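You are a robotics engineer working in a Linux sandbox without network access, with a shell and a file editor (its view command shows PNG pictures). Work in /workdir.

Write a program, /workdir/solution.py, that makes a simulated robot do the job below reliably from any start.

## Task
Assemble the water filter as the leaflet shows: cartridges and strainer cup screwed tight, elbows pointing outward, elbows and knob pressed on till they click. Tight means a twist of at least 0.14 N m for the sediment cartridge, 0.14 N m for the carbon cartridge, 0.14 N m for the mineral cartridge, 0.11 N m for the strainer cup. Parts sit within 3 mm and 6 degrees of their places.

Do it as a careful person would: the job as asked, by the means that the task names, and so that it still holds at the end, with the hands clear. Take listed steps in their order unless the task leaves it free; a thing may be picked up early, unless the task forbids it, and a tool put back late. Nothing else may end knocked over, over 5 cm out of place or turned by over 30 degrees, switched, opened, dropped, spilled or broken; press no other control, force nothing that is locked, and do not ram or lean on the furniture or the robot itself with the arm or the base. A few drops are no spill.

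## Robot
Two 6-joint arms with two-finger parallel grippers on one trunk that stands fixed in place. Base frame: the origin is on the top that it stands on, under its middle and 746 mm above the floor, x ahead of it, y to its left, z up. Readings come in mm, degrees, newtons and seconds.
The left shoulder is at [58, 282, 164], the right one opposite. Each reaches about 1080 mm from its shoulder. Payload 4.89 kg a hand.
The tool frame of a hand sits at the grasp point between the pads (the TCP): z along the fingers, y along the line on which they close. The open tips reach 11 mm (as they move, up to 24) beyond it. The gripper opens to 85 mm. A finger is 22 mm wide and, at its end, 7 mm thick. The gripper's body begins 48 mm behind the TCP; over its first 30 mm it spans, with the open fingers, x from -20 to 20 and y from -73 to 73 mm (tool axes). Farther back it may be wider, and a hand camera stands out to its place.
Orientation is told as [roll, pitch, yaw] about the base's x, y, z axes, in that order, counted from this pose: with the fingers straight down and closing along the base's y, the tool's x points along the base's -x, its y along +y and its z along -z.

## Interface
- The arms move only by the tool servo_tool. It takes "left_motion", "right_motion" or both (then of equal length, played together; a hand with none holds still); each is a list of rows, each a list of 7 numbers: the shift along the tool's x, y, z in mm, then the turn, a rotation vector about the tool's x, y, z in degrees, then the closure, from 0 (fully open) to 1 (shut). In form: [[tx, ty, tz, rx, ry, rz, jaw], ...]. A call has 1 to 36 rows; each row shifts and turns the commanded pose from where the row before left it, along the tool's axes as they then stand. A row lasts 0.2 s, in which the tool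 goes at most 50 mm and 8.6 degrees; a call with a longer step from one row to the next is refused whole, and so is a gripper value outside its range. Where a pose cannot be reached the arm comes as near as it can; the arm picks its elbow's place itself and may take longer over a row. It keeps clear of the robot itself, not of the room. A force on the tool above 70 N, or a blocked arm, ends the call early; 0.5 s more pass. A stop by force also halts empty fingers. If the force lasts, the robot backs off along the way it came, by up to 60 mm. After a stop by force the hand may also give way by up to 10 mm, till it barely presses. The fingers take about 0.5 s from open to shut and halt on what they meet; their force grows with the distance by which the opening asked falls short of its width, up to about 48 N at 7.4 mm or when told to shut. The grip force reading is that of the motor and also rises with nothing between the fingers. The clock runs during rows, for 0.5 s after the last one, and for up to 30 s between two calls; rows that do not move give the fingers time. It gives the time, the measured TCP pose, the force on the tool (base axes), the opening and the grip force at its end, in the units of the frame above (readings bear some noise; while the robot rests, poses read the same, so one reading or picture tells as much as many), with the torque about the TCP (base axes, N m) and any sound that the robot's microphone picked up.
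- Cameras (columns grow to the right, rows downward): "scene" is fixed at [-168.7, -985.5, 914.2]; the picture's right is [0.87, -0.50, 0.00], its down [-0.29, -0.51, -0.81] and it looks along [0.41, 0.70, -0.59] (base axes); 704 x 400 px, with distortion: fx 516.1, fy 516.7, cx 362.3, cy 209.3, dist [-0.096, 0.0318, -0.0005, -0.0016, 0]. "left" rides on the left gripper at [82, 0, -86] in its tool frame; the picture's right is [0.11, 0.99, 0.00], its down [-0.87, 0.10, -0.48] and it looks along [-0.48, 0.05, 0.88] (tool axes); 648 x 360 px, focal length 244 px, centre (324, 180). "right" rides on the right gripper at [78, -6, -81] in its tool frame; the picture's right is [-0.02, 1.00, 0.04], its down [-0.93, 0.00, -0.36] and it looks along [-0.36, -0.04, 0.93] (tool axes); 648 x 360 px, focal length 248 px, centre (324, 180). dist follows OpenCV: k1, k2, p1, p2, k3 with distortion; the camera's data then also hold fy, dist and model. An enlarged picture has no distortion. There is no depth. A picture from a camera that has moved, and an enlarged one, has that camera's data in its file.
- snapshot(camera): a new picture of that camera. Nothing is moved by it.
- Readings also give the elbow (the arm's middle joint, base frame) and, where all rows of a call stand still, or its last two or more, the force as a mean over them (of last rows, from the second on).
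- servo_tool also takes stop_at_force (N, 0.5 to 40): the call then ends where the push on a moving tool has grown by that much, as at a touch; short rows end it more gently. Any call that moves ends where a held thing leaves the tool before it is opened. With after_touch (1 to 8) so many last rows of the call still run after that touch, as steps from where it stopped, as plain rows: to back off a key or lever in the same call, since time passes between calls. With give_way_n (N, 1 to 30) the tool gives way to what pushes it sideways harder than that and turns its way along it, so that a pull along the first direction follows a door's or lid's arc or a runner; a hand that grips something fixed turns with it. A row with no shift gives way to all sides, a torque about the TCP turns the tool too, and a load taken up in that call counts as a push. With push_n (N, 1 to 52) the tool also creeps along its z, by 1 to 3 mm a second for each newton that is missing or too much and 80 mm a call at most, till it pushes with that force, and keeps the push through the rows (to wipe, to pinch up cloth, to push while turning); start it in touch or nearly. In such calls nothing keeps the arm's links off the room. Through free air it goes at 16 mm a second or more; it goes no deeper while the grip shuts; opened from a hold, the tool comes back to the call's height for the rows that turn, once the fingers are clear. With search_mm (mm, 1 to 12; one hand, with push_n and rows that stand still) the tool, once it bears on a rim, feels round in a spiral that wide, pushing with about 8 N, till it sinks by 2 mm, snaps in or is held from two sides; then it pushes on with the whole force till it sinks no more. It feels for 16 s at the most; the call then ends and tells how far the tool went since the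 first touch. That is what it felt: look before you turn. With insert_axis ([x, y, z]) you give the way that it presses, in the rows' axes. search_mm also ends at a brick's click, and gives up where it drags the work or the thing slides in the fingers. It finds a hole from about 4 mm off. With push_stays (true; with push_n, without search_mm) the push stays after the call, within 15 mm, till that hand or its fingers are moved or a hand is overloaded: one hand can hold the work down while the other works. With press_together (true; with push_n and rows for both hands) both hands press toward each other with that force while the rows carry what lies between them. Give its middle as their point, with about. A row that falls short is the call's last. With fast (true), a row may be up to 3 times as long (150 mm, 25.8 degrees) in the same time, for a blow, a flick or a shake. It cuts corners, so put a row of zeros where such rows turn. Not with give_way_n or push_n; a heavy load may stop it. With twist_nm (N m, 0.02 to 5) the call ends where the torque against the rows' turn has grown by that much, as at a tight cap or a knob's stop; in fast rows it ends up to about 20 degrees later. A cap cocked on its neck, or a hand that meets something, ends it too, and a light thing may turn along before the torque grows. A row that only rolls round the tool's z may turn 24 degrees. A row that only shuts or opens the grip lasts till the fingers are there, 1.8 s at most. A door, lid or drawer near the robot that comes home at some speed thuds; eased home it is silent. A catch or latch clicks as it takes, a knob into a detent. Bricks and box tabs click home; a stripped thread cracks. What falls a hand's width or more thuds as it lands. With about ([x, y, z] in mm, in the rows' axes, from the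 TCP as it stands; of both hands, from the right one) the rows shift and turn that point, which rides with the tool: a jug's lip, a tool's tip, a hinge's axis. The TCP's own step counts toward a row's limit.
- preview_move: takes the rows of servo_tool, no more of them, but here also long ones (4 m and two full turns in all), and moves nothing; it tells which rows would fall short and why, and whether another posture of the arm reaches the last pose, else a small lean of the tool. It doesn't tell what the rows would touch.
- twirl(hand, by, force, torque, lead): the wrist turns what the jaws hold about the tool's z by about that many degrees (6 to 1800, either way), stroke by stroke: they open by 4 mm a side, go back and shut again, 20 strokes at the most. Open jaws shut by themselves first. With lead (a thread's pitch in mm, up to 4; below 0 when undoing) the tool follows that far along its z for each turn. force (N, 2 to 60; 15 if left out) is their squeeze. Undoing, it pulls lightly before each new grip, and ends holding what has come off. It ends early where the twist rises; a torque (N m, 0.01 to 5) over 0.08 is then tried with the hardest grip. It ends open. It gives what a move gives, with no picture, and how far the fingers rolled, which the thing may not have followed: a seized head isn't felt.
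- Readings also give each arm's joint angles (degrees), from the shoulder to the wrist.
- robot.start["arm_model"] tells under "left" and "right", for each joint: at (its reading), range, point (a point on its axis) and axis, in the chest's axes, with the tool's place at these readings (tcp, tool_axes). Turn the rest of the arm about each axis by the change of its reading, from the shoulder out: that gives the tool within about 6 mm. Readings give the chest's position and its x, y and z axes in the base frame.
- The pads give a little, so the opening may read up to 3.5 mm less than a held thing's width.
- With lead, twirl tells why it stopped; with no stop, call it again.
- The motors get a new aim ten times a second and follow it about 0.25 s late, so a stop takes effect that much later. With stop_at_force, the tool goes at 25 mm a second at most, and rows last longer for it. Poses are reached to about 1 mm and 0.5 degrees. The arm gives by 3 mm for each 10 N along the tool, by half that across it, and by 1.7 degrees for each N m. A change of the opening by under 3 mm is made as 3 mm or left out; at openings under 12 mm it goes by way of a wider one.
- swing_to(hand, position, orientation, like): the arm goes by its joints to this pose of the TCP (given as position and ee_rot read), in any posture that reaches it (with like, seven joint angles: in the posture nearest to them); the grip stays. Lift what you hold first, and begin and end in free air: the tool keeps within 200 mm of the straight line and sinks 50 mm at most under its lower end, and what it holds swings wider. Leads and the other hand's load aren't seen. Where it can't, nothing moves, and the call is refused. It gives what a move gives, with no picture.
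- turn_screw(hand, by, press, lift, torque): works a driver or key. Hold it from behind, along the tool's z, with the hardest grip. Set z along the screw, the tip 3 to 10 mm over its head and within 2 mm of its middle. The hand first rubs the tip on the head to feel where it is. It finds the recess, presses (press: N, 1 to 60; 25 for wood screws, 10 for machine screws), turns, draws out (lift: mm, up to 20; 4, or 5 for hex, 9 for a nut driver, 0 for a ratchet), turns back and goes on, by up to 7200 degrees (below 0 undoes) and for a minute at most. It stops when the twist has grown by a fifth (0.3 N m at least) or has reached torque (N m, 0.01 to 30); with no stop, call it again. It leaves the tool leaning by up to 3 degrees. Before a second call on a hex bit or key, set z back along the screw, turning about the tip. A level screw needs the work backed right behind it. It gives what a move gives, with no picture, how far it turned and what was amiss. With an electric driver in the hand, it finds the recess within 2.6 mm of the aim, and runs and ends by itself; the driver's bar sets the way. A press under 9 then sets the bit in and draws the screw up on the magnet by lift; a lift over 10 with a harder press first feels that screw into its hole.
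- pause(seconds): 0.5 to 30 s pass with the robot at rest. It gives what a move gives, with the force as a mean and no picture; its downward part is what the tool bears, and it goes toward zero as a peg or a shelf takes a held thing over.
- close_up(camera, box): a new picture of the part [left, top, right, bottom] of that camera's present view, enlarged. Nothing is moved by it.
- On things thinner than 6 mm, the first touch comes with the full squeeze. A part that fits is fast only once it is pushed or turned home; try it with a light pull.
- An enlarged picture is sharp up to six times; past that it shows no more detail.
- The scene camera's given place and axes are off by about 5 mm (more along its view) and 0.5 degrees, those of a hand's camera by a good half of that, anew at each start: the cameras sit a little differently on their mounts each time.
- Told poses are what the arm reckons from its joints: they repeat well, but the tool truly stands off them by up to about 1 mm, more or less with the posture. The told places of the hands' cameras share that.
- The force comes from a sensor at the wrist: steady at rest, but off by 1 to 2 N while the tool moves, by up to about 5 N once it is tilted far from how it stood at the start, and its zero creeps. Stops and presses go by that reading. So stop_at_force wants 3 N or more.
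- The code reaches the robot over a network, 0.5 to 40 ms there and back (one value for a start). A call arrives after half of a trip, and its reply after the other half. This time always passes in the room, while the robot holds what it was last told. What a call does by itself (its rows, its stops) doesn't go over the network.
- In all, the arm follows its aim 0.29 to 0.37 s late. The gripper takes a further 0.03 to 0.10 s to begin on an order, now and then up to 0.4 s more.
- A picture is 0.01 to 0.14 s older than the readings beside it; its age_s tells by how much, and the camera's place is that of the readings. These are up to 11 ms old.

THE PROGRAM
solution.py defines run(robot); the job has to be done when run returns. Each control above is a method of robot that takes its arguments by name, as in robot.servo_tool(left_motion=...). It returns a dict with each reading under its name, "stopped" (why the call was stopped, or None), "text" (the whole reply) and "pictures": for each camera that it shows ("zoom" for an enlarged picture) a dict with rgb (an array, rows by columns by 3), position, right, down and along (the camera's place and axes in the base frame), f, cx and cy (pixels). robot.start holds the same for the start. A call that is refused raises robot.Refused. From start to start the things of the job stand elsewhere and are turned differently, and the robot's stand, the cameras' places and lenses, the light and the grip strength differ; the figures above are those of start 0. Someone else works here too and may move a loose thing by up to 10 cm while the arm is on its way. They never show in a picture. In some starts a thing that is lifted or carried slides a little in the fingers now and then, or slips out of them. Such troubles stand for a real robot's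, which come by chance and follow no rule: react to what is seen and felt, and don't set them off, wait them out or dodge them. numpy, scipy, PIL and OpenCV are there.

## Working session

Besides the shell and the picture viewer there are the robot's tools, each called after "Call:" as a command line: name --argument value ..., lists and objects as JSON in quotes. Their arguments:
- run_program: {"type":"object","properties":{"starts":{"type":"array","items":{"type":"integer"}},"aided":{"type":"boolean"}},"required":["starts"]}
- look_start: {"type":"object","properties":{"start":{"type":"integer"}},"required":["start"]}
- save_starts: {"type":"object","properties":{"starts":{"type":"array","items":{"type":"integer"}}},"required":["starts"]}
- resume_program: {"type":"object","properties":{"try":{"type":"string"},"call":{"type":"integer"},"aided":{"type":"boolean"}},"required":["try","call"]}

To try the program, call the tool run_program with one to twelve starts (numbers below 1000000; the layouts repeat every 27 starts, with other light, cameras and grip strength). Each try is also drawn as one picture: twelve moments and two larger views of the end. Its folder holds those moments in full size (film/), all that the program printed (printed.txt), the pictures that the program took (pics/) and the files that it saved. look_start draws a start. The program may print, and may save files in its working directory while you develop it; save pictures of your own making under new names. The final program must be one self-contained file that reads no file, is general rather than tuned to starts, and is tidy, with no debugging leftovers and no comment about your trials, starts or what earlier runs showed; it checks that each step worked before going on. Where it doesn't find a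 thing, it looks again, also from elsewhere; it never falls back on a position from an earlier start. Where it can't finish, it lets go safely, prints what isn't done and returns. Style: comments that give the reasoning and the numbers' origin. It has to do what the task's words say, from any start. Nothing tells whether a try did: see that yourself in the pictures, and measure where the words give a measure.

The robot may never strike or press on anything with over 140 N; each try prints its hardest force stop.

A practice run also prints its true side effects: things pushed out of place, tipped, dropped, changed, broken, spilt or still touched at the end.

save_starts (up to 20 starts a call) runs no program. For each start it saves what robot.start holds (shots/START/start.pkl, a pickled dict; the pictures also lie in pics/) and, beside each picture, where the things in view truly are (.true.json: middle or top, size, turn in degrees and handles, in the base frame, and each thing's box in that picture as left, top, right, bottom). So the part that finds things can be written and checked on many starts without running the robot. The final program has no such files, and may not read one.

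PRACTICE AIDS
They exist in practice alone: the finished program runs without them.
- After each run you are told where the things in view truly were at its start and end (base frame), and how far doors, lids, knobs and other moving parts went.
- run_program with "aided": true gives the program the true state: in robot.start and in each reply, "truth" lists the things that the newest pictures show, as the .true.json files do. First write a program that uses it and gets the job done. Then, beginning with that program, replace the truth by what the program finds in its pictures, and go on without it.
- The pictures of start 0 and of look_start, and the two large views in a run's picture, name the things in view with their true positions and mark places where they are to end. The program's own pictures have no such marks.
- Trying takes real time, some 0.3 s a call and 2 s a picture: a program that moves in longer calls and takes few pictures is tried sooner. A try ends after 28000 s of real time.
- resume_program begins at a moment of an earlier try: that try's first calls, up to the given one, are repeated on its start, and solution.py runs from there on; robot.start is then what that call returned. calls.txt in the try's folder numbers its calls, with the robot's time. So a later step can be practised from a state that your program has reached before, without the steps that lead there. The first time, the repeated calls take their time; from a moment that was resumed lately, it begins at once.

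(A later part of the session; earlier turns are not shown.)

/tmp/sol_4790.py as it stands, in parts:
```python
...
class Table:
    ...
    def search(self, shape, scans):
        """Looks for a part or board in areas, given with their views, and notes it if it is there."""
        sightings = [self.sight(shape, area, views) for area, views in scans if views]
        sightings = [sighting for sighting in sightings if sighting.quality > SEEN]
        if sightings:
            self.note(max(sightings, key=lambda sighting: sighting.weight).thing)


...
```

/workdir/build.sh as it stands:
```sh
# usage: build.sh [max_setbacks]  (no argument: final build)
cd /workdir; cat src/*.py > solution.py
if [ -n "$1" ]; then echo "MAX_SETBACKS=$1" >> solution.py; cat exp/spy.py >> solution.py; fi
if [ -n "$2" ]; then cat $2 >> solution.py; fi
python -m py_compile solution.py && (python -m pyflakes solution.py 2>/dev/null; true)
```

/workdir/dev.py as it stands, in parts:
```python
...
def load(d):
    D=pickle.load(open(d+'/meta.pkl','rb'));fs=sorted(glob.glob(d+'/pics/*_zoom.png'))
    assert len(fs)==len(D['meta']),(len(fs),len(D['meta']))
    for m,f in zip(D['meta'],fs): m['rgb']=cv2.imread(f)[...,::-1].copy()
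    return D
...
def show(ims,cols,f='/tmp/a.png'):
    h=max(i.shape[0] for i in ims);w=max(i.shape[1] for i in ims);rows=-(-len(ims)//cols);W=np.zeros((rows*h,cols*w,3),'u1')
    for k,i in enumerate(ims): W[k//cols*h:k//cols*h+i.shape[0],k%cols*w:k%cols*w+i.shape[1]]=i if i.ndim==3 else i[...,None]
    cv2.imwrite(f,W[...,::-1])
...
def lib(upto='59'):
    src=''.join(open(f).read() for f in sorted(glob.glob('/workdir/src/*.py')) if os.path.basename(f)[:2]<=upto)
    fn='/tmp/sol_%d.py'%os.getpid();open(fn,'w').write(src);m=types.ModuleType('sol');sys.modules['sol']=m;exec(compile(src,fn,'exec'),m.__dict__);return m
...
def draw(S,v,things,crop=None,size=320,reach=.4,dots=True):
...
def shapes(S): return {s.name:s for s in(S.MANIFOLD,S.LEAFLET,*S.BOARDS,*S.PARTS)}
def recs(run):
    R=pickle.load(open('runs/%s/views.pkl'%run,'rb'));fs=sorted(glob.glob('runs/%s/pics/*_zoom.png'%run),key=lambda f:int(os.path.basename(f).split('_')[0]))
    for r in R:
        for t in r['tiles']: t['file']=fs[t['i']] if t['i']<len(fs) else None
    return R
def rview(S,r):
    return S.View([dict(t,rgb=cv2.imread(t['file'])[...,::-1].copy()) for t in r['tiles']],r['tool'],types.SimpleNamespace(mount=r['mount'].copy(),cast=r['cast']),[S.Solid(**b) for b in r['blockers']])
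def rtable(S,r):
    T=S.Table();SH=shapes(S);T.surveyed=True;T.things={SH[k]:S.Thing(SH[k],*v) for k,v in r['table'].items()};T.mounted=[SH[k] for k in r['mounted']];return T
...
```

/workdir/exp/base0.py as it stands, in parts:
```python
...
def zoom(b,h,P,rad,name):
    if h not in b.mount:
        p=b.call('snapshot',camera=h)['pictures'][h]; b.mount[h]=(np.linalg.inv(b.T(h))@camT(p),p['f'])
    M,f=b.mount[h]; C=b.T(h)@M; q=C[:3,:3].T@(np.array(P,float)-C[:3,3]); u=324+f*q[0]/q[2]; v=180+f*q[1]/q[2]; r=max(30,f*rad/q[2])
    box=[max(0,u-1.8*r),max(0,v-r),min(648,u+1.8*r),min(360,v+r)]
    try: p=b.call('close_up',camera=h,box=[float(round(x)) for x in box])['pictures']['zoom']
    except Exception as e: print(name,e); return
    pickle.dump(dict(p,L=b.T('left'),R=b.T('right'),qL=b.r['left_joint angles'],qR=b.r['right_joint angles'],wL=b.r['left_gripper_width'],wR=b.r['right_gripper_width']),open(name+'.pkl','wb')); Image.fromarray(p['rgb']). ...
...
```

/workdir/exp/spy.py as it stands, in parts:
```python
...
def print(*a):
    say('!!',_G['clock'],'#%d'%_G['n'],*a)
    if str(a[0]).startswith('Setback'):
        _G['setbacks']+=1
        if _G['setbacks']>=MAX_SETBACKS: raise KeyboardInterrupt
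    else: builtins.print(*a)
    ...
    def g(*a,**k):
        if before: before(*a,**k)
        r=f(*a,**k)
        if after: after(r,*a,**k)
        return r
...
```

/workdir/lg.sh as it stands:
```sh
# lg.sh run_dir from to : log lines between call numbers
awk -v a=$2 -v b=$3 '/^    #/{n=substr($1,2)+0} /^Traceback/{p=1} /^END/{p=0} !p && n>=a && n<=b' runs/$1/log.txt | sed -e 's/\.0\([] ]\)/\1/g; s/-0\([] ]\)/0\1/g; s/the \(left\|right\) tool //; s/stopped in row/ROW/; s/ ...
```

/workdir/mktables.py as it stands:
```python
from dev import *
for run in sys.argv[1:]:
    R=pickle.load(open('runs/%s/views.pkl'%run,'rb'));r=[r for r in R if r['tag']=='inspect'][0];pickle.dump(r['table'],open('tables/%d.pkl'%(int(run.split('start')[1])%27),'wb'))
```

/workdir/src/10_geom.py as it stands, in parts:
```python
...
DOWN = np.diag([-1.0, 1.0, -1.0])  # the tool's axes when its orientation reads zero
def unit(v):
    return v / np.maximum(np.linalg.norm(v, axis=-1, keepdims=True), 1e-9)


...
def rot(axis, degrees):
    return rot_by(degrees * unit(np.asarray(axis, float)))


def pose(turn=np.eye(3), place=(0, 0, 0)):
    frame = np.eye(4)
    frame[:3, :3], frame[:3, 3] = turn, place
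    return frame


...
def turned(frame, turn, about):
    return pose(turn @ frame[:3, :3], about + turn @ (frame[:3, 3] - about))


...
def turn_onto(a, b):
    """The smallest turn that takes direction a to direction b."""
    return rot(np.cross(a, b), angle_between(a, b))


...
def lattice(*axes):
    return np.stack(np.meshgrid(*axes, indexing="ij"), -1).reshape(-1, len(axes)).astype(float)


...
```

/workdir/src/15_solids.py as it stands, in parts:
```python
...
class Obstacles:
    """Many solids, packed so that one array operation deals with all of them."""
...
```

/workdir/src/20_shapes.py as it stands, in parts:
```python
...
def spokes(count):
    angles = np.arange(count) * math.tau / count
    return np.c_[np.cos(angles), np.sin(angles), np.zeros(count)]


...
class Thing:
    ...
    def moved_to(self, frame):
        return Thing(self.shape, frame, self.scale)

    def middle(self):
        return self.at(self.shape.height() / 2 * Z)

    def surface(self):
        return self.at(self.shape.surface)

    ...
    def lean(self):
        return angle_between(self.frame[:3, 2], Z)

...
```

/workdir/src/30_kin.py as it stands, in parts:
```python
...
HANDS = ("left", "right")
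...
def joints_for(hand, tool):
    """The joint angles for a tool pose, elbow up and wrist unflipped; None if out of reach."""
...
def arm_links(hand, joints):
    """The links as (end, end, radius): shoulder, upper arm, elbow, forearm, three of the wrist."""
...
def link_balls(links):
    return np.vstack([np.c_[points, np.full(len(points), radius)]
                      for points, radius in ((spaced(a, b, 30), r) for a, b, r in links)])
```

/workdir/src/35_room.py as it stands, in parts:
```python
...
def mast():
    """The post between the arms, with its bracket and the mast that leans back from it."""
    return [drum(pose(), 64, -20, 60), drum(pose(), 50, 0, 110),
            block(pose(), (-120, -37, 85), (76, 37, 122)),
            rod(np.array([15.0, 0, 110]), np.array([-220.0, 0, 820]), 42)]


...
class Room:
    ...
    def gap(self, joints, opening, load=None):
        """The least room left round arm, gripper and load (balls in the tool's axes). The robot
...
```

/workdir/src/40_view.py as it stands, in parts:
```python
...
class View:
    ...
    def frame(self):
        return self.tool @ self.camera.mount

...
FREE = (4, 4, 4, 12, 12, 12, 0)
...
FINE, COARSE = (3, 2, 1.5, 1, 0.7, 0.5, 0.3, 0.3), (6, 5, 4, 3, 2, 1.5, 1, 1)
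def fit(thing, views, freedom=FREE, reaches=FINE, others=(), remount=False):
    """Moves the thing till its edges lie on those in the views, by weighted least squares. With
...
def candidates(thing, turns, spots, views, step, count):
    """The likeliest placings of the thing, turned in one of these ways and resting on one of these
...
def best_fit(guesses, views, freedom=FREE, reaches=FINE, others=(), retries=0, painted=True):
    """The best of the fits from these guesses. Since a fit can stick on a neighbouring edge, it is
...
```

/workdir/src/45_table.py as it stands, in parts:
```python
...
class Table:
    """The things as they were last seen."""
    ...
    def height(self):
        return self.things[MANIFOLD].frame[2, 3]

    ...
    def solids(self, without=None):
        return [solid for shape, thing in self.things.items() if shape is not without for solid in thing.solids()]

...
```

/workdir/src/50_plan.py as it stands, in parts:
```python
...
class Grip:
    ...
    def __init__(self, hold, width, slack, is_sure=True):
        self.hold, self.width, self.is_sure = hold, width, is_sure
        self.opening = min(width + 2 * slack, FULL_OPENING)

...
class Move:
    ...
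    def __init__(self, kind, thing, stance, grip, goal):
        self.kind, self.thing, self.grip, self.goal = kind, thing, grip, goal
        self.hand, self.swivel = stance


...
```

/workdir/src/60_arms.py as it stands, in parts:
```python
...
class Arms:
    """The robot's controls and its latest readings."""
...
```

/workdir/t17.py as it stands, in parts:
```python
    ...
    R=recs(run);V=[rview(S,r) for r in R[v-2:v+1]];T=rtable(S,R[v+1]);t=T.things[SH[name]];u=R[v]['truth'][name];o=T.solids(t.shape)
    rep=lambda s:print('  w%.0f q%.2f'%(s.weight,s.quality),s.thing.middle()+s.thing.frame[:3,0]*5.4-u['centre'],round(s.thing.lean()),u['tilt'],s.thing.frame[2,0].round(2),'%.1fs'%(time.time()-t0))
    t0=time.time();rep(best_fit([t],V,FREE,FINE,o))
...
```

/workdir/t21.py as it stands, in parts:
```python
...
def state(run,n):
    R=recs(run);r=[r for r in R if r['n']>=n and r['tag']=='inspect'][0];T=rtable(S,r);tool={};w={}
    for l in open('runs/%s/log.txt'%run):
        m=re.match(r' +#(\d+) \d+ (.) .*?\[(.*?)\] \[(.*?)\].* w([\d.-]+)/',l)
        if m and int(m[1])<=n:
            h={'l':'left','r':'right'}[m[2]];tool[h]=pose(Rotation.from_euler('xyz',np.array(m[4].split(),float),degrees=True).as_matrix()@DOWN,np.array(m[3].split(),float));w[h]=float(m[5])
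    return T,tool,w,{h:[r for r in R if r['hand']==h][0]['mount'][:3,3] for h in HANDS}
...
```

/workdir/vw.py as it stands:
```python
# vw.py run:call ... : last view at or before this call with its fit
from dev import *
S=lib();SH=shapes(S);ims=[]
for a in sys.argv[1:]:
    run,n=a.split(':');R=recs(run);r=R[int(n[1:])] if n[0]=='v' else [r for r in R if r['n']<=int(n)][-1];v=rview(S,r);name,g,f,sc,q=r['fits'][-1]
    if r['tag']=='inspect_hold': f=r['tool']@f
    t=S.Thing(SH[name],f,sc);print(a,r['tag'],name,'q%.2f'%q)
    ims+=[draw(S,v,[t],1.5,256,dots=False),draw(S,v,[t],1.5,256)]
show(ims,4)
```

```bash
cd /workdir; cat > sm.sh <<'E'
# sm.sh run : setbacks and ends
for d in runs/$1_start*; do echo "== ${d#*start} moves $(grep -c ^MOVE $d/log.txt) $(grep ^END $d/log.txt)"; grep '^!!\|MISSING' $d/log.txt | grep -v 'is assembled' | cut -c1-130; done
E
sh sm.sh 019; sed 's/arc4[0-9]//' /tmp/a.txt | grep -v '=> ok [123][0-9]s$'; grep -c '=> ok' /tmp/a.txt; grep -c NOWAY /tmp/a.txt
```

```text
== 1 moves 19 END 1517.7 real 1753 setbacks 2
!! 805.4 #454 Setback: the fingers missed the strainer cup.
!! 1073.1 #622 Setback: the fingers missed the red elbow.
== 13 moves 22 END 1591.8 real 1794 setbacks 4
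!! 199.0 #157 Setback: stopped in row 5 (left hand): the held thing left the tool; the commanded pose is now the measured one.
!! 343.4 #261 Setback: stopped in row 6 (left hand): the force on the tool changed by as much as was asked; the commanded pose now
!! 1152.3 #688 Setback: the red elbow slipped out.
!! 1482.7 #904 Setback: the flow knob is not held as it should be.
== 22 moves 18 END 1251.9 real 1403 setbacks 1
!! 421.0 #257 Setback: the mineral cartridge is not where it was thought to be.
== 24 moves 15 END 1083.7 real 1192 setbacks 0
== 3 moves 18 END 1395.3 real 1557 setbacks 2
!! 331.9 #215 Setback: the carbon cartridge is not where it was thought to be.
!! 1016.8 #578 Setback: stopped in row 11 (left hand): the arm was blocked (forearm on something outside); the commanded pose is n
== 7 moves 14 END 1347.7 real 1507 setbacks 2
!! 889.5 #488 Setback: stopped in row 8 (right hand): the held thing left the tool; the commanded pose is now the measured one.
!! 997.3 #578 Setback: stopped in row 8 (right hand): the held thing left the tool; the commanded pose is now the measured one.
== 9 moves 17 END 1244.9 real 1375 setbacks 1
!! 1066.1 #588 Setback: stopped in row 8 (left hand): the held thing left the tool; the commanded pose is now the measured one.
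nohup: failed to run command 'setsid': No such file or directory
0
0
```

```bash
cd /workdir; export OMP_NUM_THREADS=1 OPENBLAS_NUM_THREADS=1; python mktables.py 019_start{22,24,7,13}; (nohup nice -n 19 python fake.py {0,2,3,4,5,6,7,8,9,10,12,13,17,20,22,24}:{4,5,6} > /tmp/a.txt 2>&1 &) ; sh lg.sh 019_start3 568 581 170; echo; grep -n '70 N\|above 70\|force' runs/019_start13/log.txt | cut -c1-220 | head
```

```text
#570 997 l n2 [324.8 -40.5 138.8] [0.2 0.2 167.7] F[-0.2 0.1 -0.4] Mz0.00 w45.1/0 
#572 1003 l n27 [239.2 -193.8 190.5] [-1 -32.1 -34.2] F[-0.3 0.1 -0.8] Mz0.00 w45.1/0 
#573 1009 l n13 stop=8 [239.2 -193.4 90.2] [-1 -32.1 -34.2] F[-1.2 0.1 0] Mz0.08 w45.1/0 
inspect red  [277 -229.7 15.2] lean94.2 ERR[0.1 -0.4 0.3] 0.2 q0.32 v68
#575 1010 l n3 [241.4 -195.5 79.3] [-1 -34.1 -34.8] F[-0.6 -0.1 0.1] Mz0.05 w45.1/0 
#576 1013 l n16 stop=8 [251.6 -209.4 71.6] [-1.5 -34.7 -34.7] F[-0.7 0.3 0] Mz0.00 w45.1/0 : the arm was blocked (forearm on something outside) the left forearm leant on 
#577 1014 l n2 [251.6 -209.4 71.6] [-1.4 -34.6 -34.8] F[-0.6 -0.3 0.3] Mz0.04 w45.1/0  hardest press of base, trunk or arm so far: 76 N stops so far: 1
#578 1017 l n8 [222.4 -186.9 124.4] [-1.5 -34.6 -34.7] F[-0.6 0.1 -0.3] Mz0.01 w45.1/0  hardest press of base, trunk or arm so far: 76 N stops so far: 1
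!! 1016.8 #578 Setback: ROW 11 (left hand): the arm was blocked (forearm on something outside); the commanded pose is now the measured one.
#579 1019 l n6 [222.3 -186.8 200.8] [-1.5 -34.6 -34.7] F[-0.9 0.5 0.1] Mz-0.01 w45.1/0  hardest press of base, trunk or arm so far: 76 N stops so far: 1
SURVEY 1018.7 #579 q v68
#581 1022 l n13 [346.5 41 356.7] [0.8 11.8 -0.1] F[-0.3 0.6 -0.2] Mz0.00 w45.1/0  hardest press of base, trunk or arm so far: 76 N stops so far: 1
find_manifold mani [288.2 1.3 19.6] lean0 ERR[-0.8 0.3 0.2] yaw-0.7 s0.996/0.996 q0.30 v69

135:!! 343.4 #261 Setback: stopped in row 6 (left hand): the force on the tool changed by as much as was asked; the commanded pose now lies on the row's line, as far along as the tool got.
480:    #682 1138 r n2 [367.3 -460.7 21.7] [1.5 41.9 -18.9] F[-1.5 0.1 0.6] Mz0.01 w28.4/0 : the force on the tool passed its limit at 70 N (the readings are from after the stop) stops so far: 1, the hardest at 70 N
481:    #683 1140 r n9 stop=8.0 [366.7 -460.2 52.1] [1.5 41.9 -18.9] F[-2.2 -0.2 1.3] Mz-0.06 w0.0/39  stops so far: 1, the hardest at 70 N
482:    #685 1145 r n21 [402.8 -480.8 131.9] [-0.3 -52.4 -79.0] F[1.8 -3.0 1.1] Mz-0.12 w0.0/40  stops so far: 1, the hardest at 70 N
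483:    #686 1149 r n10 stop=8.0 [403.6 -480.6 62.9] [-0.5 -52.4 -78.8] F[2.5 -2.1 0.4] Mz-0.21 w0.0/39  stops so far: 1, the hardest at 70 N
484:    #687 1150 r n2 [403.6 -480.6 62.8] [-0.5 -52.4 -78.8] F[2.6 -2.4 -0.1] Mz-0.20 w44.0/0  stops so far: 1, the hardest at 70 N
485:    #688 1152 r n8 [394.4 -430.4 102.2] [-0.5 -52.4 -78.8] F[2.9 -2.1 -0.3] Mz-0.27 w44.0/0  stops so far: 1, the hardest at 70 N
487:    #689 1154 r n7 [393.8 -430.2 200.3] [-0.5 -52.4 -78.8] F[2.2 -2.6 0.7] Mz-0.16 w44.0/0  stops so far: 1, the hardest at 70 N
489:    #691 1158 r n16 [198.5 -434.8 468.9] [-38.0 -0.2 -0.3] F[1.3 -1.8 0.2] Mz-0.09 w44.0/0  stops so far: 1, the hardest at 70 N
490:    #693 1162 l n16 [351.1 46.9 353.2] [2.3 9.6 0.3] F[0.3 -0.9 0.1] Mz-0.04 w59.9/0  stops so far: 1, the hardest at 70 N
```

```bash
cd /workdir; export OMP_NUM_THREADS=1 OPENBLAS_NUM_THREADS=1; grep -n '^ *57[5-7]\b' runs/019_start3/calls.txt | cut -c1-400; sh lg.sh 019_start13 677 682 150; cat > t23.py <<'E'
from t21 import *
T,tool,w,lens=state('019_start3',576);q={h:joints_for(h,tool[h]) for h in HANDS};print(q)
L=arm_links('left',q['left'])
for l in L[2:]: print(l)
for s,t in T.things.items(): print(s.name[:5],[round(Obstacles(t.solids()).gap(link_balls([l]),200)) for l in L[1:]],end='; ')
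print('mast',[round(Obstacles(mast()).gap(link_balls([l]),200)) for l in L[1:]])
E
python t23.py; python vw.py 019_start13:681 019_start1:452 019_start1:620 019_start13:258
```

```text
575:575 1010.0 s servo_tool
576:576 1013.4 s servo_tool
577:577 1014.5 s servo_tool
#677 1130 r n17 [405.7 -475.4 70.5] [-0.7 41.6 -19.8] F[-1.6 0.3 1.8] Mz0.03 w43.5/0 
#678 1131 r n2 stop=8 [405.9 -475.1 70.7] [-0.6 41.6 -19.7] F[-1.7 0.2 1.5] Mz0.01 w43.5/0 
inspect red  [342.9 -457.9 5.3] lean94.2 ERR[1.6 0 3.6] 0.2 q0.43 v82
#680 1133 r n3 [402.1 -473.3 63] [0.7 41.7 -19.8] F[-1.6 0 2.5] Mz0.00 w43.5/0 
#681 1137 r n16 stop=8 [367 -460.5 21.3] [1.4 41.8 -18.9] F[-1.7 -0.2 1.4] Mz-0.03 w43.5/0 
#682 1138 r n2 [367.3 -460.7 21.7] [1.5 41.9 -18.9] F[-1.5 0.1 0.6] Mz0.01 w28.4/0 : the force on the tool passed its limit at 70 N (the readings are 
{'left': array([ 67.,  30., 113., 174., 107.,  28.]), 'right': array([  1., -44., 105.,  59., 128.,   1.])}
(array([ -6., 162., 532.]), array([135., 221., 532.]), 62)
(array([135., 221., 532.]), array([226.,   2., 219.]), 42)
(array([247.,  11., 219.]), array([109., -47., 219.]), 44)
(array([102., -31., 209.]), array([ 142., -126.,  270.]), 44)
(array([ 127., -115.,  297.]), array([ 165., -143.,  229.]), 44)
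manif [200, 200, 135, 131, 168, 162]; leafl [200, 200, 200, 200, 200, 200]; sedim [200, 200, 54, 51, 97, 79]; miner [200, 200, 64, 51, 151, 200]; strai [200, 200, 132, 124, 200, 192]; carbo [200, 200, 36, 33, 111, 133]; mesh  [200, 200, 145, 136, 200, 200]; red e [200, 200, 200, 200, 200, 197]; blue  [200, 200, 200, 200, 200, 200]; flow  [200, 200, 200, 200, 200, 190]; cartr [200, 200, 200, 200, 200, 200]; fitti [200, 200, 200, 188, 186, 176]; mast [119, 93, 137, 46, 32, 115]
019_start13:681 inspect red elbow q0.43
019_start1:452 inspect strainer cup q0.44
019_start1:620 inspect red elbow q0.50
019_start13:258 inspect manifold q0.49
```

View /tmp/a.png

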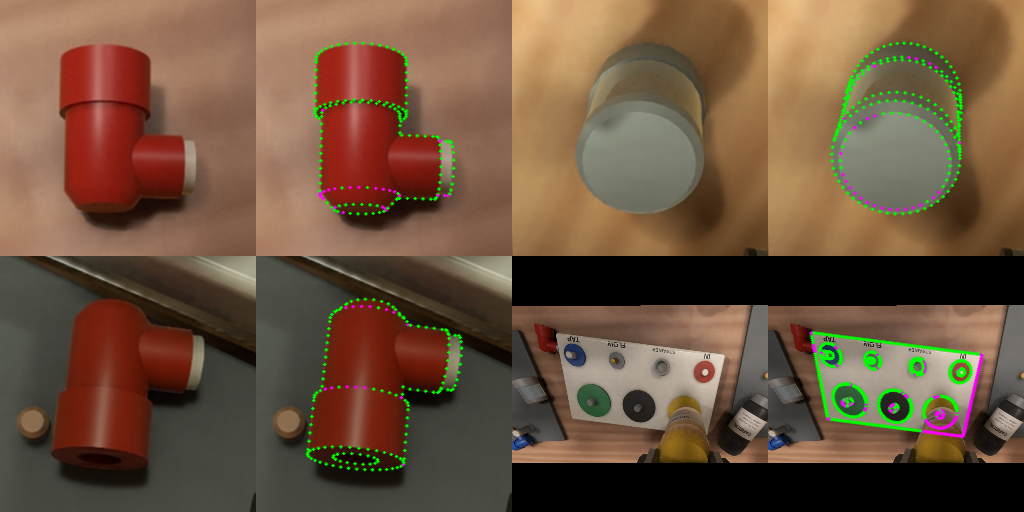

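```bash
cd /workdir; grep -h '#576 ' runs/019_start3/log.txt | cut -c100-; echo; sh lg.sh 019_start13 652 675 135 | grep 'MOVE\|insp\|hold\|/5[0-9]\|/4[0-9]'; echo; sh lg.sh 019_start1 448 453 130; echo; sh lg.sh 019_start1 616 621 130; echo; sh lg.sh 019_start13 246 259 140
```

```text
: the arm was blocked (forearm on something outside) the left forearm leant on something, up to 77 N hardest press of base, trunk or arm so far: 76 N stops so far: 1

inspect mani [290.4 -9.7 15.4] lean0 ERR[0.4 0.3 0.6] yaw1.1 s0.970/0.970 q0.42 v78
MOVE 1092 #657 red elbow right 0 put [322.7 -453.8 3.4] lean 94 slant 9>9 w36.8/48.8
inspect red  [202.1 -160 3] lean94.9 ERR[-0.3 0.9 1.3] 0.9 q0.37 v80
#665 1111 r n2 [203.6 -163.6 20] [4.5 7.6 70.8] F[0 -0.1 0.9] Mz0.02 w36.7/48 
#666 1113 r n8 stop=8 [203.2 -164.1 49.9] [4.5 7.7 70.8] F[0.6 -0.5 0.2] Mz0.02 w36.7/49 
#668 1116 r n11 [340.2 -463.4 48.3] [3.8 7.8 70.5] F[0.3 -0.4 0.6] Mz0.02 w36.7/49 
#669 1117 r n2 stop=8 [340.3 -463 48.3] [3.8 7.9 70.5] F[0.1 -0.5 0.5] Mz0.02 w36.7/49 
hold red  [339.4 -461.2 31.2] lean95.7 ERR[-1.1 -2.3 4.1] -0.3 d[2 0.3 -0.3][-1.2 4.4 -1.9] q0.34 v81
#671 1120 r n7 stop=8 [340.3 -462.6 25.5] [2.2 3.9 68.7] F[0 -0.2 0.8] Mz0.03 w36.7/49 
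#672 1121 r n8 stop=4 [340.4 -462.5 22.3] [2.2 3.9 68.7] F[0.7 0.6 -0.1] Mz0.03 w36.7/49 : F
MOVE 1124 #674 red elbow right 0 put [400 -500 -8.4] lean 0 slant 41>53 w31.5/43.5

#448 795 l n11 stop=8 [200 79.8 109.1] [0 0 -75.1] F[-0.5 -0.5 0.6] Mz-0.01 w46.8/0 
inspect stra [199.7 80 21.2] lean0 ERR[-0.3 -1 0.2] 0 q0.44 v57
#450 796 l n3 [200.1 80.1 97.6] [0.1 0 -75.1] F[-0.1 -1.3 0.5] Mz0.00 w46.5/0 
#451 800 l n16 stop=8 [200 79.7 43.2] [0 0 -75.1] F[0.3 -1.1 0.6] Mz-0.01 w46.5/0 
#452 802 l n2 [200 79.7 43.2] [0 0 -74.6] F[0.1 -0.8 0.7] Mz-0.01 w0.0/41 
#453 803 l n2 [200 79.7 43.1] [0 0 -74.6] F[-0.1 -0.8 0.8] Mz-0.02 w45.9/0 

#616 1063 l n6 stop=8 [186.4 -251.9 88.2] [0.6 42.6 -62.6] F[-2 0 -0.6] Mz-0.21 w48.4/0 
inspect red  [157.6 -208.1 21.1] lean94.2 ERR[-0.3 -0.5 1.3] 0.2 q0.50 v72
#618 1064 l n3 [184.1 -244.1 82] [-0.1 40.9 -62.6] F[-1.8 -0.5 -0.4] Mz-0.20 w48.4/0 
#619 1068 l n16 stop=8 [167 -212.2 40] [-0.1 40.9 -63.1] F[-1.5 -0.5 -0.5] Mz-0.19 w48.4/0 
#620 1070 l n2 [167.4 -212.8 41.6] [-0.3 40.7 -63.3] F[-1.9 0.1 2.5] Mz-0.18 w24.1/50 
#621 1071 l n2 [167.6 -212.8 40.5] [-0.3 40.7 -63.3] F[-1.4 0.4 -0.7] Mz-0.15 w48.7/0 

#252 329 l n3 [335.7 58 171.2] [-2.2 1.7 -5.9] F[-0.2 -0.4 -1.5] Mz-0.01 w45.6/48 
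#253 331 l n7 stop=8 [332.8 57.9 152.8] [-2.3 1.6 -5.5] F[-5.1 1.6 0.2] Mz-0.05 w45.6/48 : F
#254 333 l n6 [335 57.5 183.1] [-2.1 1.8 -5.4] F[-0.2 -0.4 -1.9] Mz0.00 w45.6/48 
#256 336 l n12 [423.8 427.9 123.2] [-2.3 1.8 45.4] F[-0.1 -0.4 -1.4] Mz-0.02 w45.6/48 
#257 337 l n2 stop=8 [424 427.6 124.1] [-2.3 1.9 45.4] F[0.3 -0.4 -1.6] Mz-0.03 w45.6/48 
#258 338 l n4 stop=8 [424 427.5 114.6] [-2.3 1.9 45.4] F[-0.1 -0.2 -1.1] Mz-0.01 w45.6/48 
#259 340 l n18 stop=4 [423.7 427.7 110.3] [-2.3 1.9 45.4] F[0 0 0.1] Mz0.00 w45.6/48 : F
```

```bash
cd /workdir; cat > exp/peek.py <<'E'

def run(robot):
    T=Table();P=object.__new__(Pilot);Arms.__init__(P,robot)
    builtins.print(robot.start['left_joint angles'],robot.start['left_elbow'])
    robot.close_up(camera='scene',box=[130,40,430,210])
    eye=np.array([110,-330,300.]);target=np.array([90,0,190.]);sight=unit(target-eye)
    best=None
    for yaw in range(-180,180,15):
        turn=rot(Z,yaw)@DOWN;turn=turn_onto(turn@unit(np.array([-.2,0,1])),sight)@turn;g=pose(turn,eye-turn@[78,-6,-81]);q=joints_for('right',g)
        if q is not None: builtins.print(yaw,q.round())
E
sh build.sh 5 exp/peek.py
```

```text
(no output)
```

Call:
resume_program --try "019_start3" --call 576

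```text
start 3: the program ran to its end; ended at 1013 s after 1 calls; force stops 0; side effects: none; picture: runs/020_start3/film.png
truly, at the start (base frame, mm): filter manifold middle [290.0, 2.0, 20.0], turned 81.0 degrees; mesh strainer middle [276.0, -278.0, 20.0], turned 119.0 degrees; sediment cartridge middle [174.0, 224.0, 28.0], turned 76.0 degrees; carbon cartridge middle [274.0, 297.0, 28.0], turned 103.0 degrees; mineral cartridge middle [390.0, 217.0, 28.0], turned 179.0 degrees; strainer cup middle [223.0, -161.0, 21.0], turned -17.0 degrees; red elbow middle [280.0, -225.0, 14.0], turned -125.0 degrees; blue elbow middle [357.0, -281.0, 6.0], turned 16.0 degrees; flow knob middle [136.0, -278.0, 17.0], turned 165.0 degrees; water filter leaflet middle [539.0, 48.0, 128.0], turned -97.0 degrees; cartridge board middle [284.0, 251.0, 4.0], turned -89.0 degrees
truly, at the end (base frame, mm): filter manifold middle [289.0, 1.0, 20.0], turned 82.0 degrees; sediment cartridge middle [250.0, -73.0, 87.0], turned -127.0 degrees; mineral cartridge middle [273.0, 84.0, 87.0], turned -93.0 degrees; strainer cup middle [325.0, -40.0, 50.0], turned -93.0 degrees; red elbow middle [280.0, -225.0, 14.0], turned -125.0 degrees; blue elbow middle [357.0, -281.0, 6.0], turned 16.0 degrees; flow knob middle [136.0, -278.0, 17.0], turned 165.0 degrees; fittings board middle [217.0, -222.0, 4.0], turned -97.0 degrees; water filter leaflet middle [539.0, 48.0, 128.0], turned -97.0 degrees
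[67.4, 30.1, 0.0, 112.8, 173.8, 106.6, 27.6] [135.1, 221.0, 531.9]
-15 [-66. -47. 141.  20.  81. -74.]
0 [-64. -49. 138.  17.  80. -88.]
```

```bash
cd /workdir; cat >> t23.py <<'E'
f=glob.glob('runs/020_start3/pics/*zoom.png')[0];J=json.load(open(f[:-3]+'json'));im=cv2.imread(f);print(J.keys())
im=cv2.resize(im,None,fx=1.6,fy=1.6,interpolation=cv2.INTER_CUBIC)
def px(p): q=(np.array(p)-J['position'])@np.c_[J['right'],J['down'],J['along']];return tuple((1.6*(q[:2]/q[2]*J['f']+[J['cx'],J['cy']])).astype(int)),1.6*J['f']/q[2]
for a,b,r in L[3:]+[([15,0,110],[-32,0,252],42)]:
    for e in(a,b): c,k=px(e);cv2.circle(im,c,int(k*r),(0,255,0),1)
cv2.imwrite('/tmp/a.png',im)
E
python t23.py | tail -1
```

```text
dict_keys(['position', 'right', 'down', 'along', 'f', 'cx', 'cy', 'age_s'])
```

View /tmp/a.png

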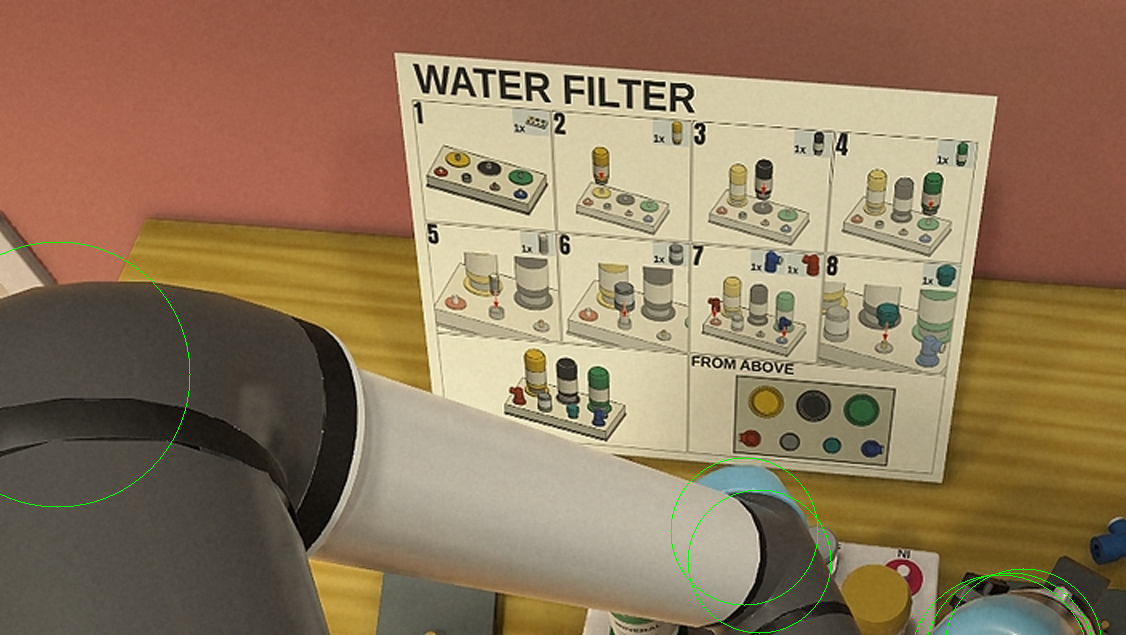

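```bash
cd /workdir; sh lg.sh 019_start13 238 251 120 | grep 'MOVE\|insp\|hold\|n2 \['; for a in "7 478 488" "7 566 578" "9 578 588"; do set -- $a; echo; sh lg.sh 019_start$1 $2 $3 125 | grep 'MOVE\|insp\|hold\|/[345][0-9]'; done; echo; grep -h '  hold' runs/01[89]_start*/log.txt | python -c "
import sys,re,numpy as np
n=0
for l in sys.stdin:
    m=re.search(r'ERR\[(.*?)\]',l);n+=1
    if m and np.linalg.norm(np.array(m[1].split(),float))>2.2: print(re.sub(r'\[.*?\] lean','lean',l.strip(),1))
print(n)"
```

```text
#241 320 l n2 [421 423.3 94.6] [-0.1 -0.1 44.8] F[-0.6 -0.7 3.1] Mz0.01 w46.4/49 
hold sedi [327.2 59 127.3] lean2.6 ERR[-2.8 0 16.3] 0.6 d[2 3.3 0][-2.3 -1.8 0.7] q0.12 v36
inspect mani [288.7 -13.5 15.4] lean0 ERR[-0.3 0.5 0.6] yaw0 s0.970/0.970 q0.49 v37

inspect red  [369.1 -224 12.9] lean94.4 ERR[-0.1 -0.5 0.3] 0.4 q0.41 v54
#483 882 r n2 [348.2 -219.2 35.7] [-1.5 -18.3 -11.2] F[-0.2 1.1 2.7] Mz-0.05 w22.8/56 
#484 884 r n8 stop=8 [348.8 -218.9 65.5] [-1.5 -18.3 -11.2] F[0 1 2.1] Mz-0.07 w22.8/56 
#486 886 r n10 [355.7 -319.9 57.9] [-0.3 -17.8 -61.5] F[0.3 1.2 1.1] Mz-0.06 w0.0/45 : the held thing left the tool

inspect red  [403.1 -268.3 6.8] lean100.4 ERR[-0.7 0.5 -2.6] -19.6 q0.16 v65
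#573 989 r n2 [418.8 -290.5 19.4] [-10.1 55.2 -81.3] F[1.6 0.7 -2] Mz0.18 w34.3/55 
#574 991 r n8 stop=8 [418.9 -290.5 49.3] [-10.1 55.2 -81.3] F[1.5 1 -2.3] Mz0.16 w34.3/56 
#576 993 r n21 [377.4 -289.5 100.5] [-21.6 41 -80.8] F[1.6 0.2 -3.3] Mz0.12 w0.0/41 : the held thing left the tool heard: thu

inspect blue [339.2 -400.5 18] lean0 ERR[-0.6 -0.1 0] 0 q0.41 v73
#583 1058 l n2 [335.2 -404.8 40] [0 0.1 -46.2] F[1.1 1.2 -0.7] Mz-0.01 w30.8/50 
#584 1060 l n8 stop=8 [335 -404.6 69.8] [0 0.1 -46.1] F[0.8 0.7 -1.5] Mz0.00 w30.8/50 
#586 1062 l n20 [341.1 -366.3 220.8] [-0.2 -0.1 -51.6] F[0.4 0.6 -1.2] Mz0.03 w0.0/40 : the held thing left the tool heard: t

hold stra lean86.8 ERR[-0.5 2.2 0.3] -3.2 d[-0.1 0.6 1.4][-0.2 3.1 -3.4] q0.16 v72
hold red  lean94.1 ERR[-0.6 1.9 2.1] 0.1 d[1.4 0.6 -0.9][-1.3 0.1 -0.8] q0.43 v95
hold blue lean0.6 ERR[0.2 1.0 2.5] -0.4 d[0.6 -0.4 0.1][0.2 0.4 0.3] q0.46 v89
hold blue lean1.6 ERR[-1.4 2.0 2.0] 1.6 d[0.1 0.1 0.0][0.1 -1.5 0.3] q0.38 v91
hold mesh lean0.7 ERR[-1.4 -1.6 1.7] 0.7 d[0.7 0.7 0.2][-0.6 0.5 0.6] q0.31 v53
hold stra lean0.7 ERR[-1.7 -0.3 2.4] 0.7 d[-0.2 0.2 0.2][0.2 -0.9 0.0] q0.43 v64
hold red  lean3.1 ERR[-0.8 1.1 3.2] 2.1 d[1.3 -0.2 1.1][-0.2 3.2 0.2] q0.37 v71
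hold red  lean3.3 ERR[-1.8 -1.8 2.6] 3.3 d[0.3 0.5 0.4][-0.6 -2.8 -0.7] q0.31 v73
hold sedi lean2.6 ERR[-2.8 -0.0 16.3] 0.6 d[2.0 3.3 -0.0][-2.3 -1.8 0.7] q0.12 v36
hold mesh lean1.8 ERR[-0.5 0.2 2.2] 1.8 d[0.3 0.1 0.0][-0.1 -1.7 -0.0] q0.31 v67
hold red  lean95.7 ERR[-1.1 -2.3 4.1] -0.3 d[2.0 0.3 -0.3][-1.2 4.4 -1.9] q0.34 v81
hold red  lean0.3 ERR[-0.5 0.1 3.0] -0.7 d[0.5 0.0 0.2][-0.4 0.2 0.4] q0.40 v70
hold red  lean1.9 ERR[0.3 -2.2 2.5] 1.9 d[-0.3 -0.2 0.0][-0.0 -1.9 0.1] q0.38 v72
hold blue lean0.5 ERR[0.5 0.4 2.3] -1.5 d[0.4 0.2 0.3][-0.5 0.5 -0.3] q0.43 v81
hold blue lean2.0 ERR[0.9 -2.4 2.3] 2.0 d[-0.1 -0.1 0.1][0.5 -2.1 1.0] q0.38 v83
hold stra lean0.9 ERR[0.0 -0.7 3.1] -0.1 d[-0.8 0.1 -0.6][-0.4 -0.9 0.6] q0.43 v46
hold red  lean0.5 ERR[-1.7 1.3 1.3] 0.5 d[0.6 0.4 -0.0][-0.2 0.1 -0.2] q0.41 v74
hold red  lean1.6 ERR[0.7 0.3 2.2] 1.6 d[0.1 -0.6 -0.1][-0.5 -1.3 -0.2] q0.38 v76
hold blue lean0.8 ERR[-1.2 -0.6 1.9] -0.2 d[0.4 0.1 -0.2][-0.2 -0.4 -0.3] q0.38 v83
hold flow lean1.0 ERR[2.5 0.0 5.0] 1.0 d[1.2 -0.4 0.1][-0.5 -0.7 -0.0] q0.19 v92
213<string>:6: DeprecationWarning: 'count' is passed as positional argument
```

```bash
cd /workdir; export OMP_NUM_THREADS=1 OPENBLAS_NUM_THREADS=1; grep '  inspect' runs/01[689]_start*/log.txt | grep -v mani | python -c "
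import sys,re,numpy as np
Q=[]
for l in sys.stdin:
    m=re.search(r'ERR\[(.*?)\] (\S+) q.*?([\d.]+) (v\d+)',l)
    if not m: continue
    Q.append(float(m[3]))
    if np.linalg.norm(np.array(m[1].split(),float))>3.5 or abs(float(m[2]))>4 or Q[-1]<.24: print(l[5:16],l.split()[2],m[0])
print(len(Q),np.percentile(Q,[5,25,50]))"; sh lg.sh 019_start7 490 566 | grep 'search red'; python - <<'E'
from dev import *
S=lib();SH=shapes(S);R=recs('019_start7');t=rtable(S,R[65]).things[SH['red elbow']]
show([draw(S,rview(S,R[i]),[t],1.6,250) for i in(62,63,64,65)],4)
E
```

```text
016_start16 mesh ERR[-1.8 -1.3 4.7] 0.0 q0.40 v120
016_start16 mesh ERR[-1.6 -1.6 7.1] 0.0 q0.40 v136
016_start16 mesh ERR[-1.4 -0.6 3.8] 0.0 q0.24 v156
016_start20 stra ERR[1.9 -3.4 0.5] -0.6 q0.42 v49
016_start20 stra ERR[-1.3 -0.9 4.4] 0.0 q0.43 v51
016_start8/ mesh ERR[-0.1 1.1 3.7] 0.0 q0.46 v70
018_start1/ stra ERR[0.3 0.4 -0.6] -0.3 q0.19 v71
018_start16 red ERR[-1.8 -1.2 3.5] 0.0 q0.35 v72
018_start16 blue ERR[0.3 -0.1 -1.7] 1.6 q0.22 v79
019_start13 red ERR[1.6 0.0 3.6] 0.2 q0.43 v82
019_start22 stra ERR[-1.1 4.9 1.6] -0.7 q0.34 v59
019_start22 red ERR[1.0 -2.2 3.3] 0.0 q0.40 v71
019_start7/ red ERR[-0.7 0.5 -2.6] -19.6 q0.16 v65
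308 [0.33 0.39 0.42]
search red  [402.4 -266.1 12.3] lean98.2 ERR[-1.6 2.1 1.8] -21.8 q0.15 v61
search red  [402.4 -267.6 6.8] lean100.6 ERR[-1.3 1.1 -2.6] -19.4 q0.25 v64
```

View /tmp/a.png

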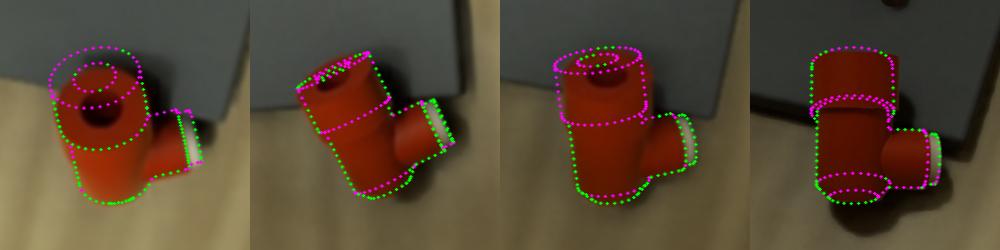

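```bash
cd /workdir; export OMP_NUM_THREADS=1 OPENBLAS_NUM_THREADS=1; cat > t24.py <<'E'
from dev import *
S=lib();from sol import *
SH=shapes(S);R=recs('019_start7');T=rtable(S,R[65]);t=T.things[SH['red elbow']];V=[rview(S,R[i]) for i in(62,63,64)];u=R[64]['truth']['red elbow'];o=rtable(S,R[64]).solids()
rep=lambda s:print('  w%.0f q%.2f'%(s.weight,s.quality),s.thing.middle()+s.thing.frame[:3,0]*5.4-u['centre'],round(s.thing.lean()),u['tilt'],'low %.1f'%(s.thing.surface()[:,2].min()-T.height()),'%.1fs'%(time.time()-t0))
t0=time.time();rep(best_fit([t],V,FREE,FINE,o));ims=[]
for n,k in((600,14),(600,40),(3000,14)):
    t0=time.time();turns=Rotation.random(n,random_state=0).as_matrix();sp=lattice(*[t.middle()[k]+np.arange(-9,10,3) for k in(0,1)],T.height()+np.array([0,3,6,10]))
    G=[fit(g,V,reaches=FINE[:3]) for g in candidates(t,turns,sp,V,3,k)];print([round(g.lean()) for g in G[:14]]);b=best_fit(G,V,FREE,FINE[1:],o,retries=3);rep(b)
t0=time.time();b2=best_fit([t.moved_to(turned(t.frame,rot(a,20),t.middle())) for a in spokes(8)],V,FREE,FINE,o);rep(b2)
t0=time.time();b3=best_fit([t],V,FREE,FINE,o,retries=12);rep(b3)
show([draw(S,v,[max(b,b2,key=lambda s:s.weight).thing],1.6,220) for v in V],3)
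E
python t24.py
```

```text
  w21 q0.32 [-1.17  0.95 -1.61] 110 120 low -1.0 0.1s
[49, 8, 99, 11, 82, 10, 54, 38, 72, 32, 7, 87, 95, 67]
  w58 q0.10 [-5.2   5.28  6.16] 56 120 low 4.9 1.3s
[49, 8, 99, 11, 82, 10, 54, 38, 72, 32, 7, 87, 95, 67]
  w73 q0.36 [-2.4   1.33 -1.41] 121 120 low -7.4 2.5s
[120, 57, 8, 52, 52, 52, 99, 120, 11, 82, 91, 53, 10, 17]
  w77 q0.37 [-0.65  0.45  0.61] 121 120 low -0.3 2.9s
  w77 q0.37 [-0.67  0.47  0.57] 121 120 low -0.3 0.3s
  w76 q0.37 [-0.66  0.48  0.6 ] 121 120 low -0.2 0.5s
```

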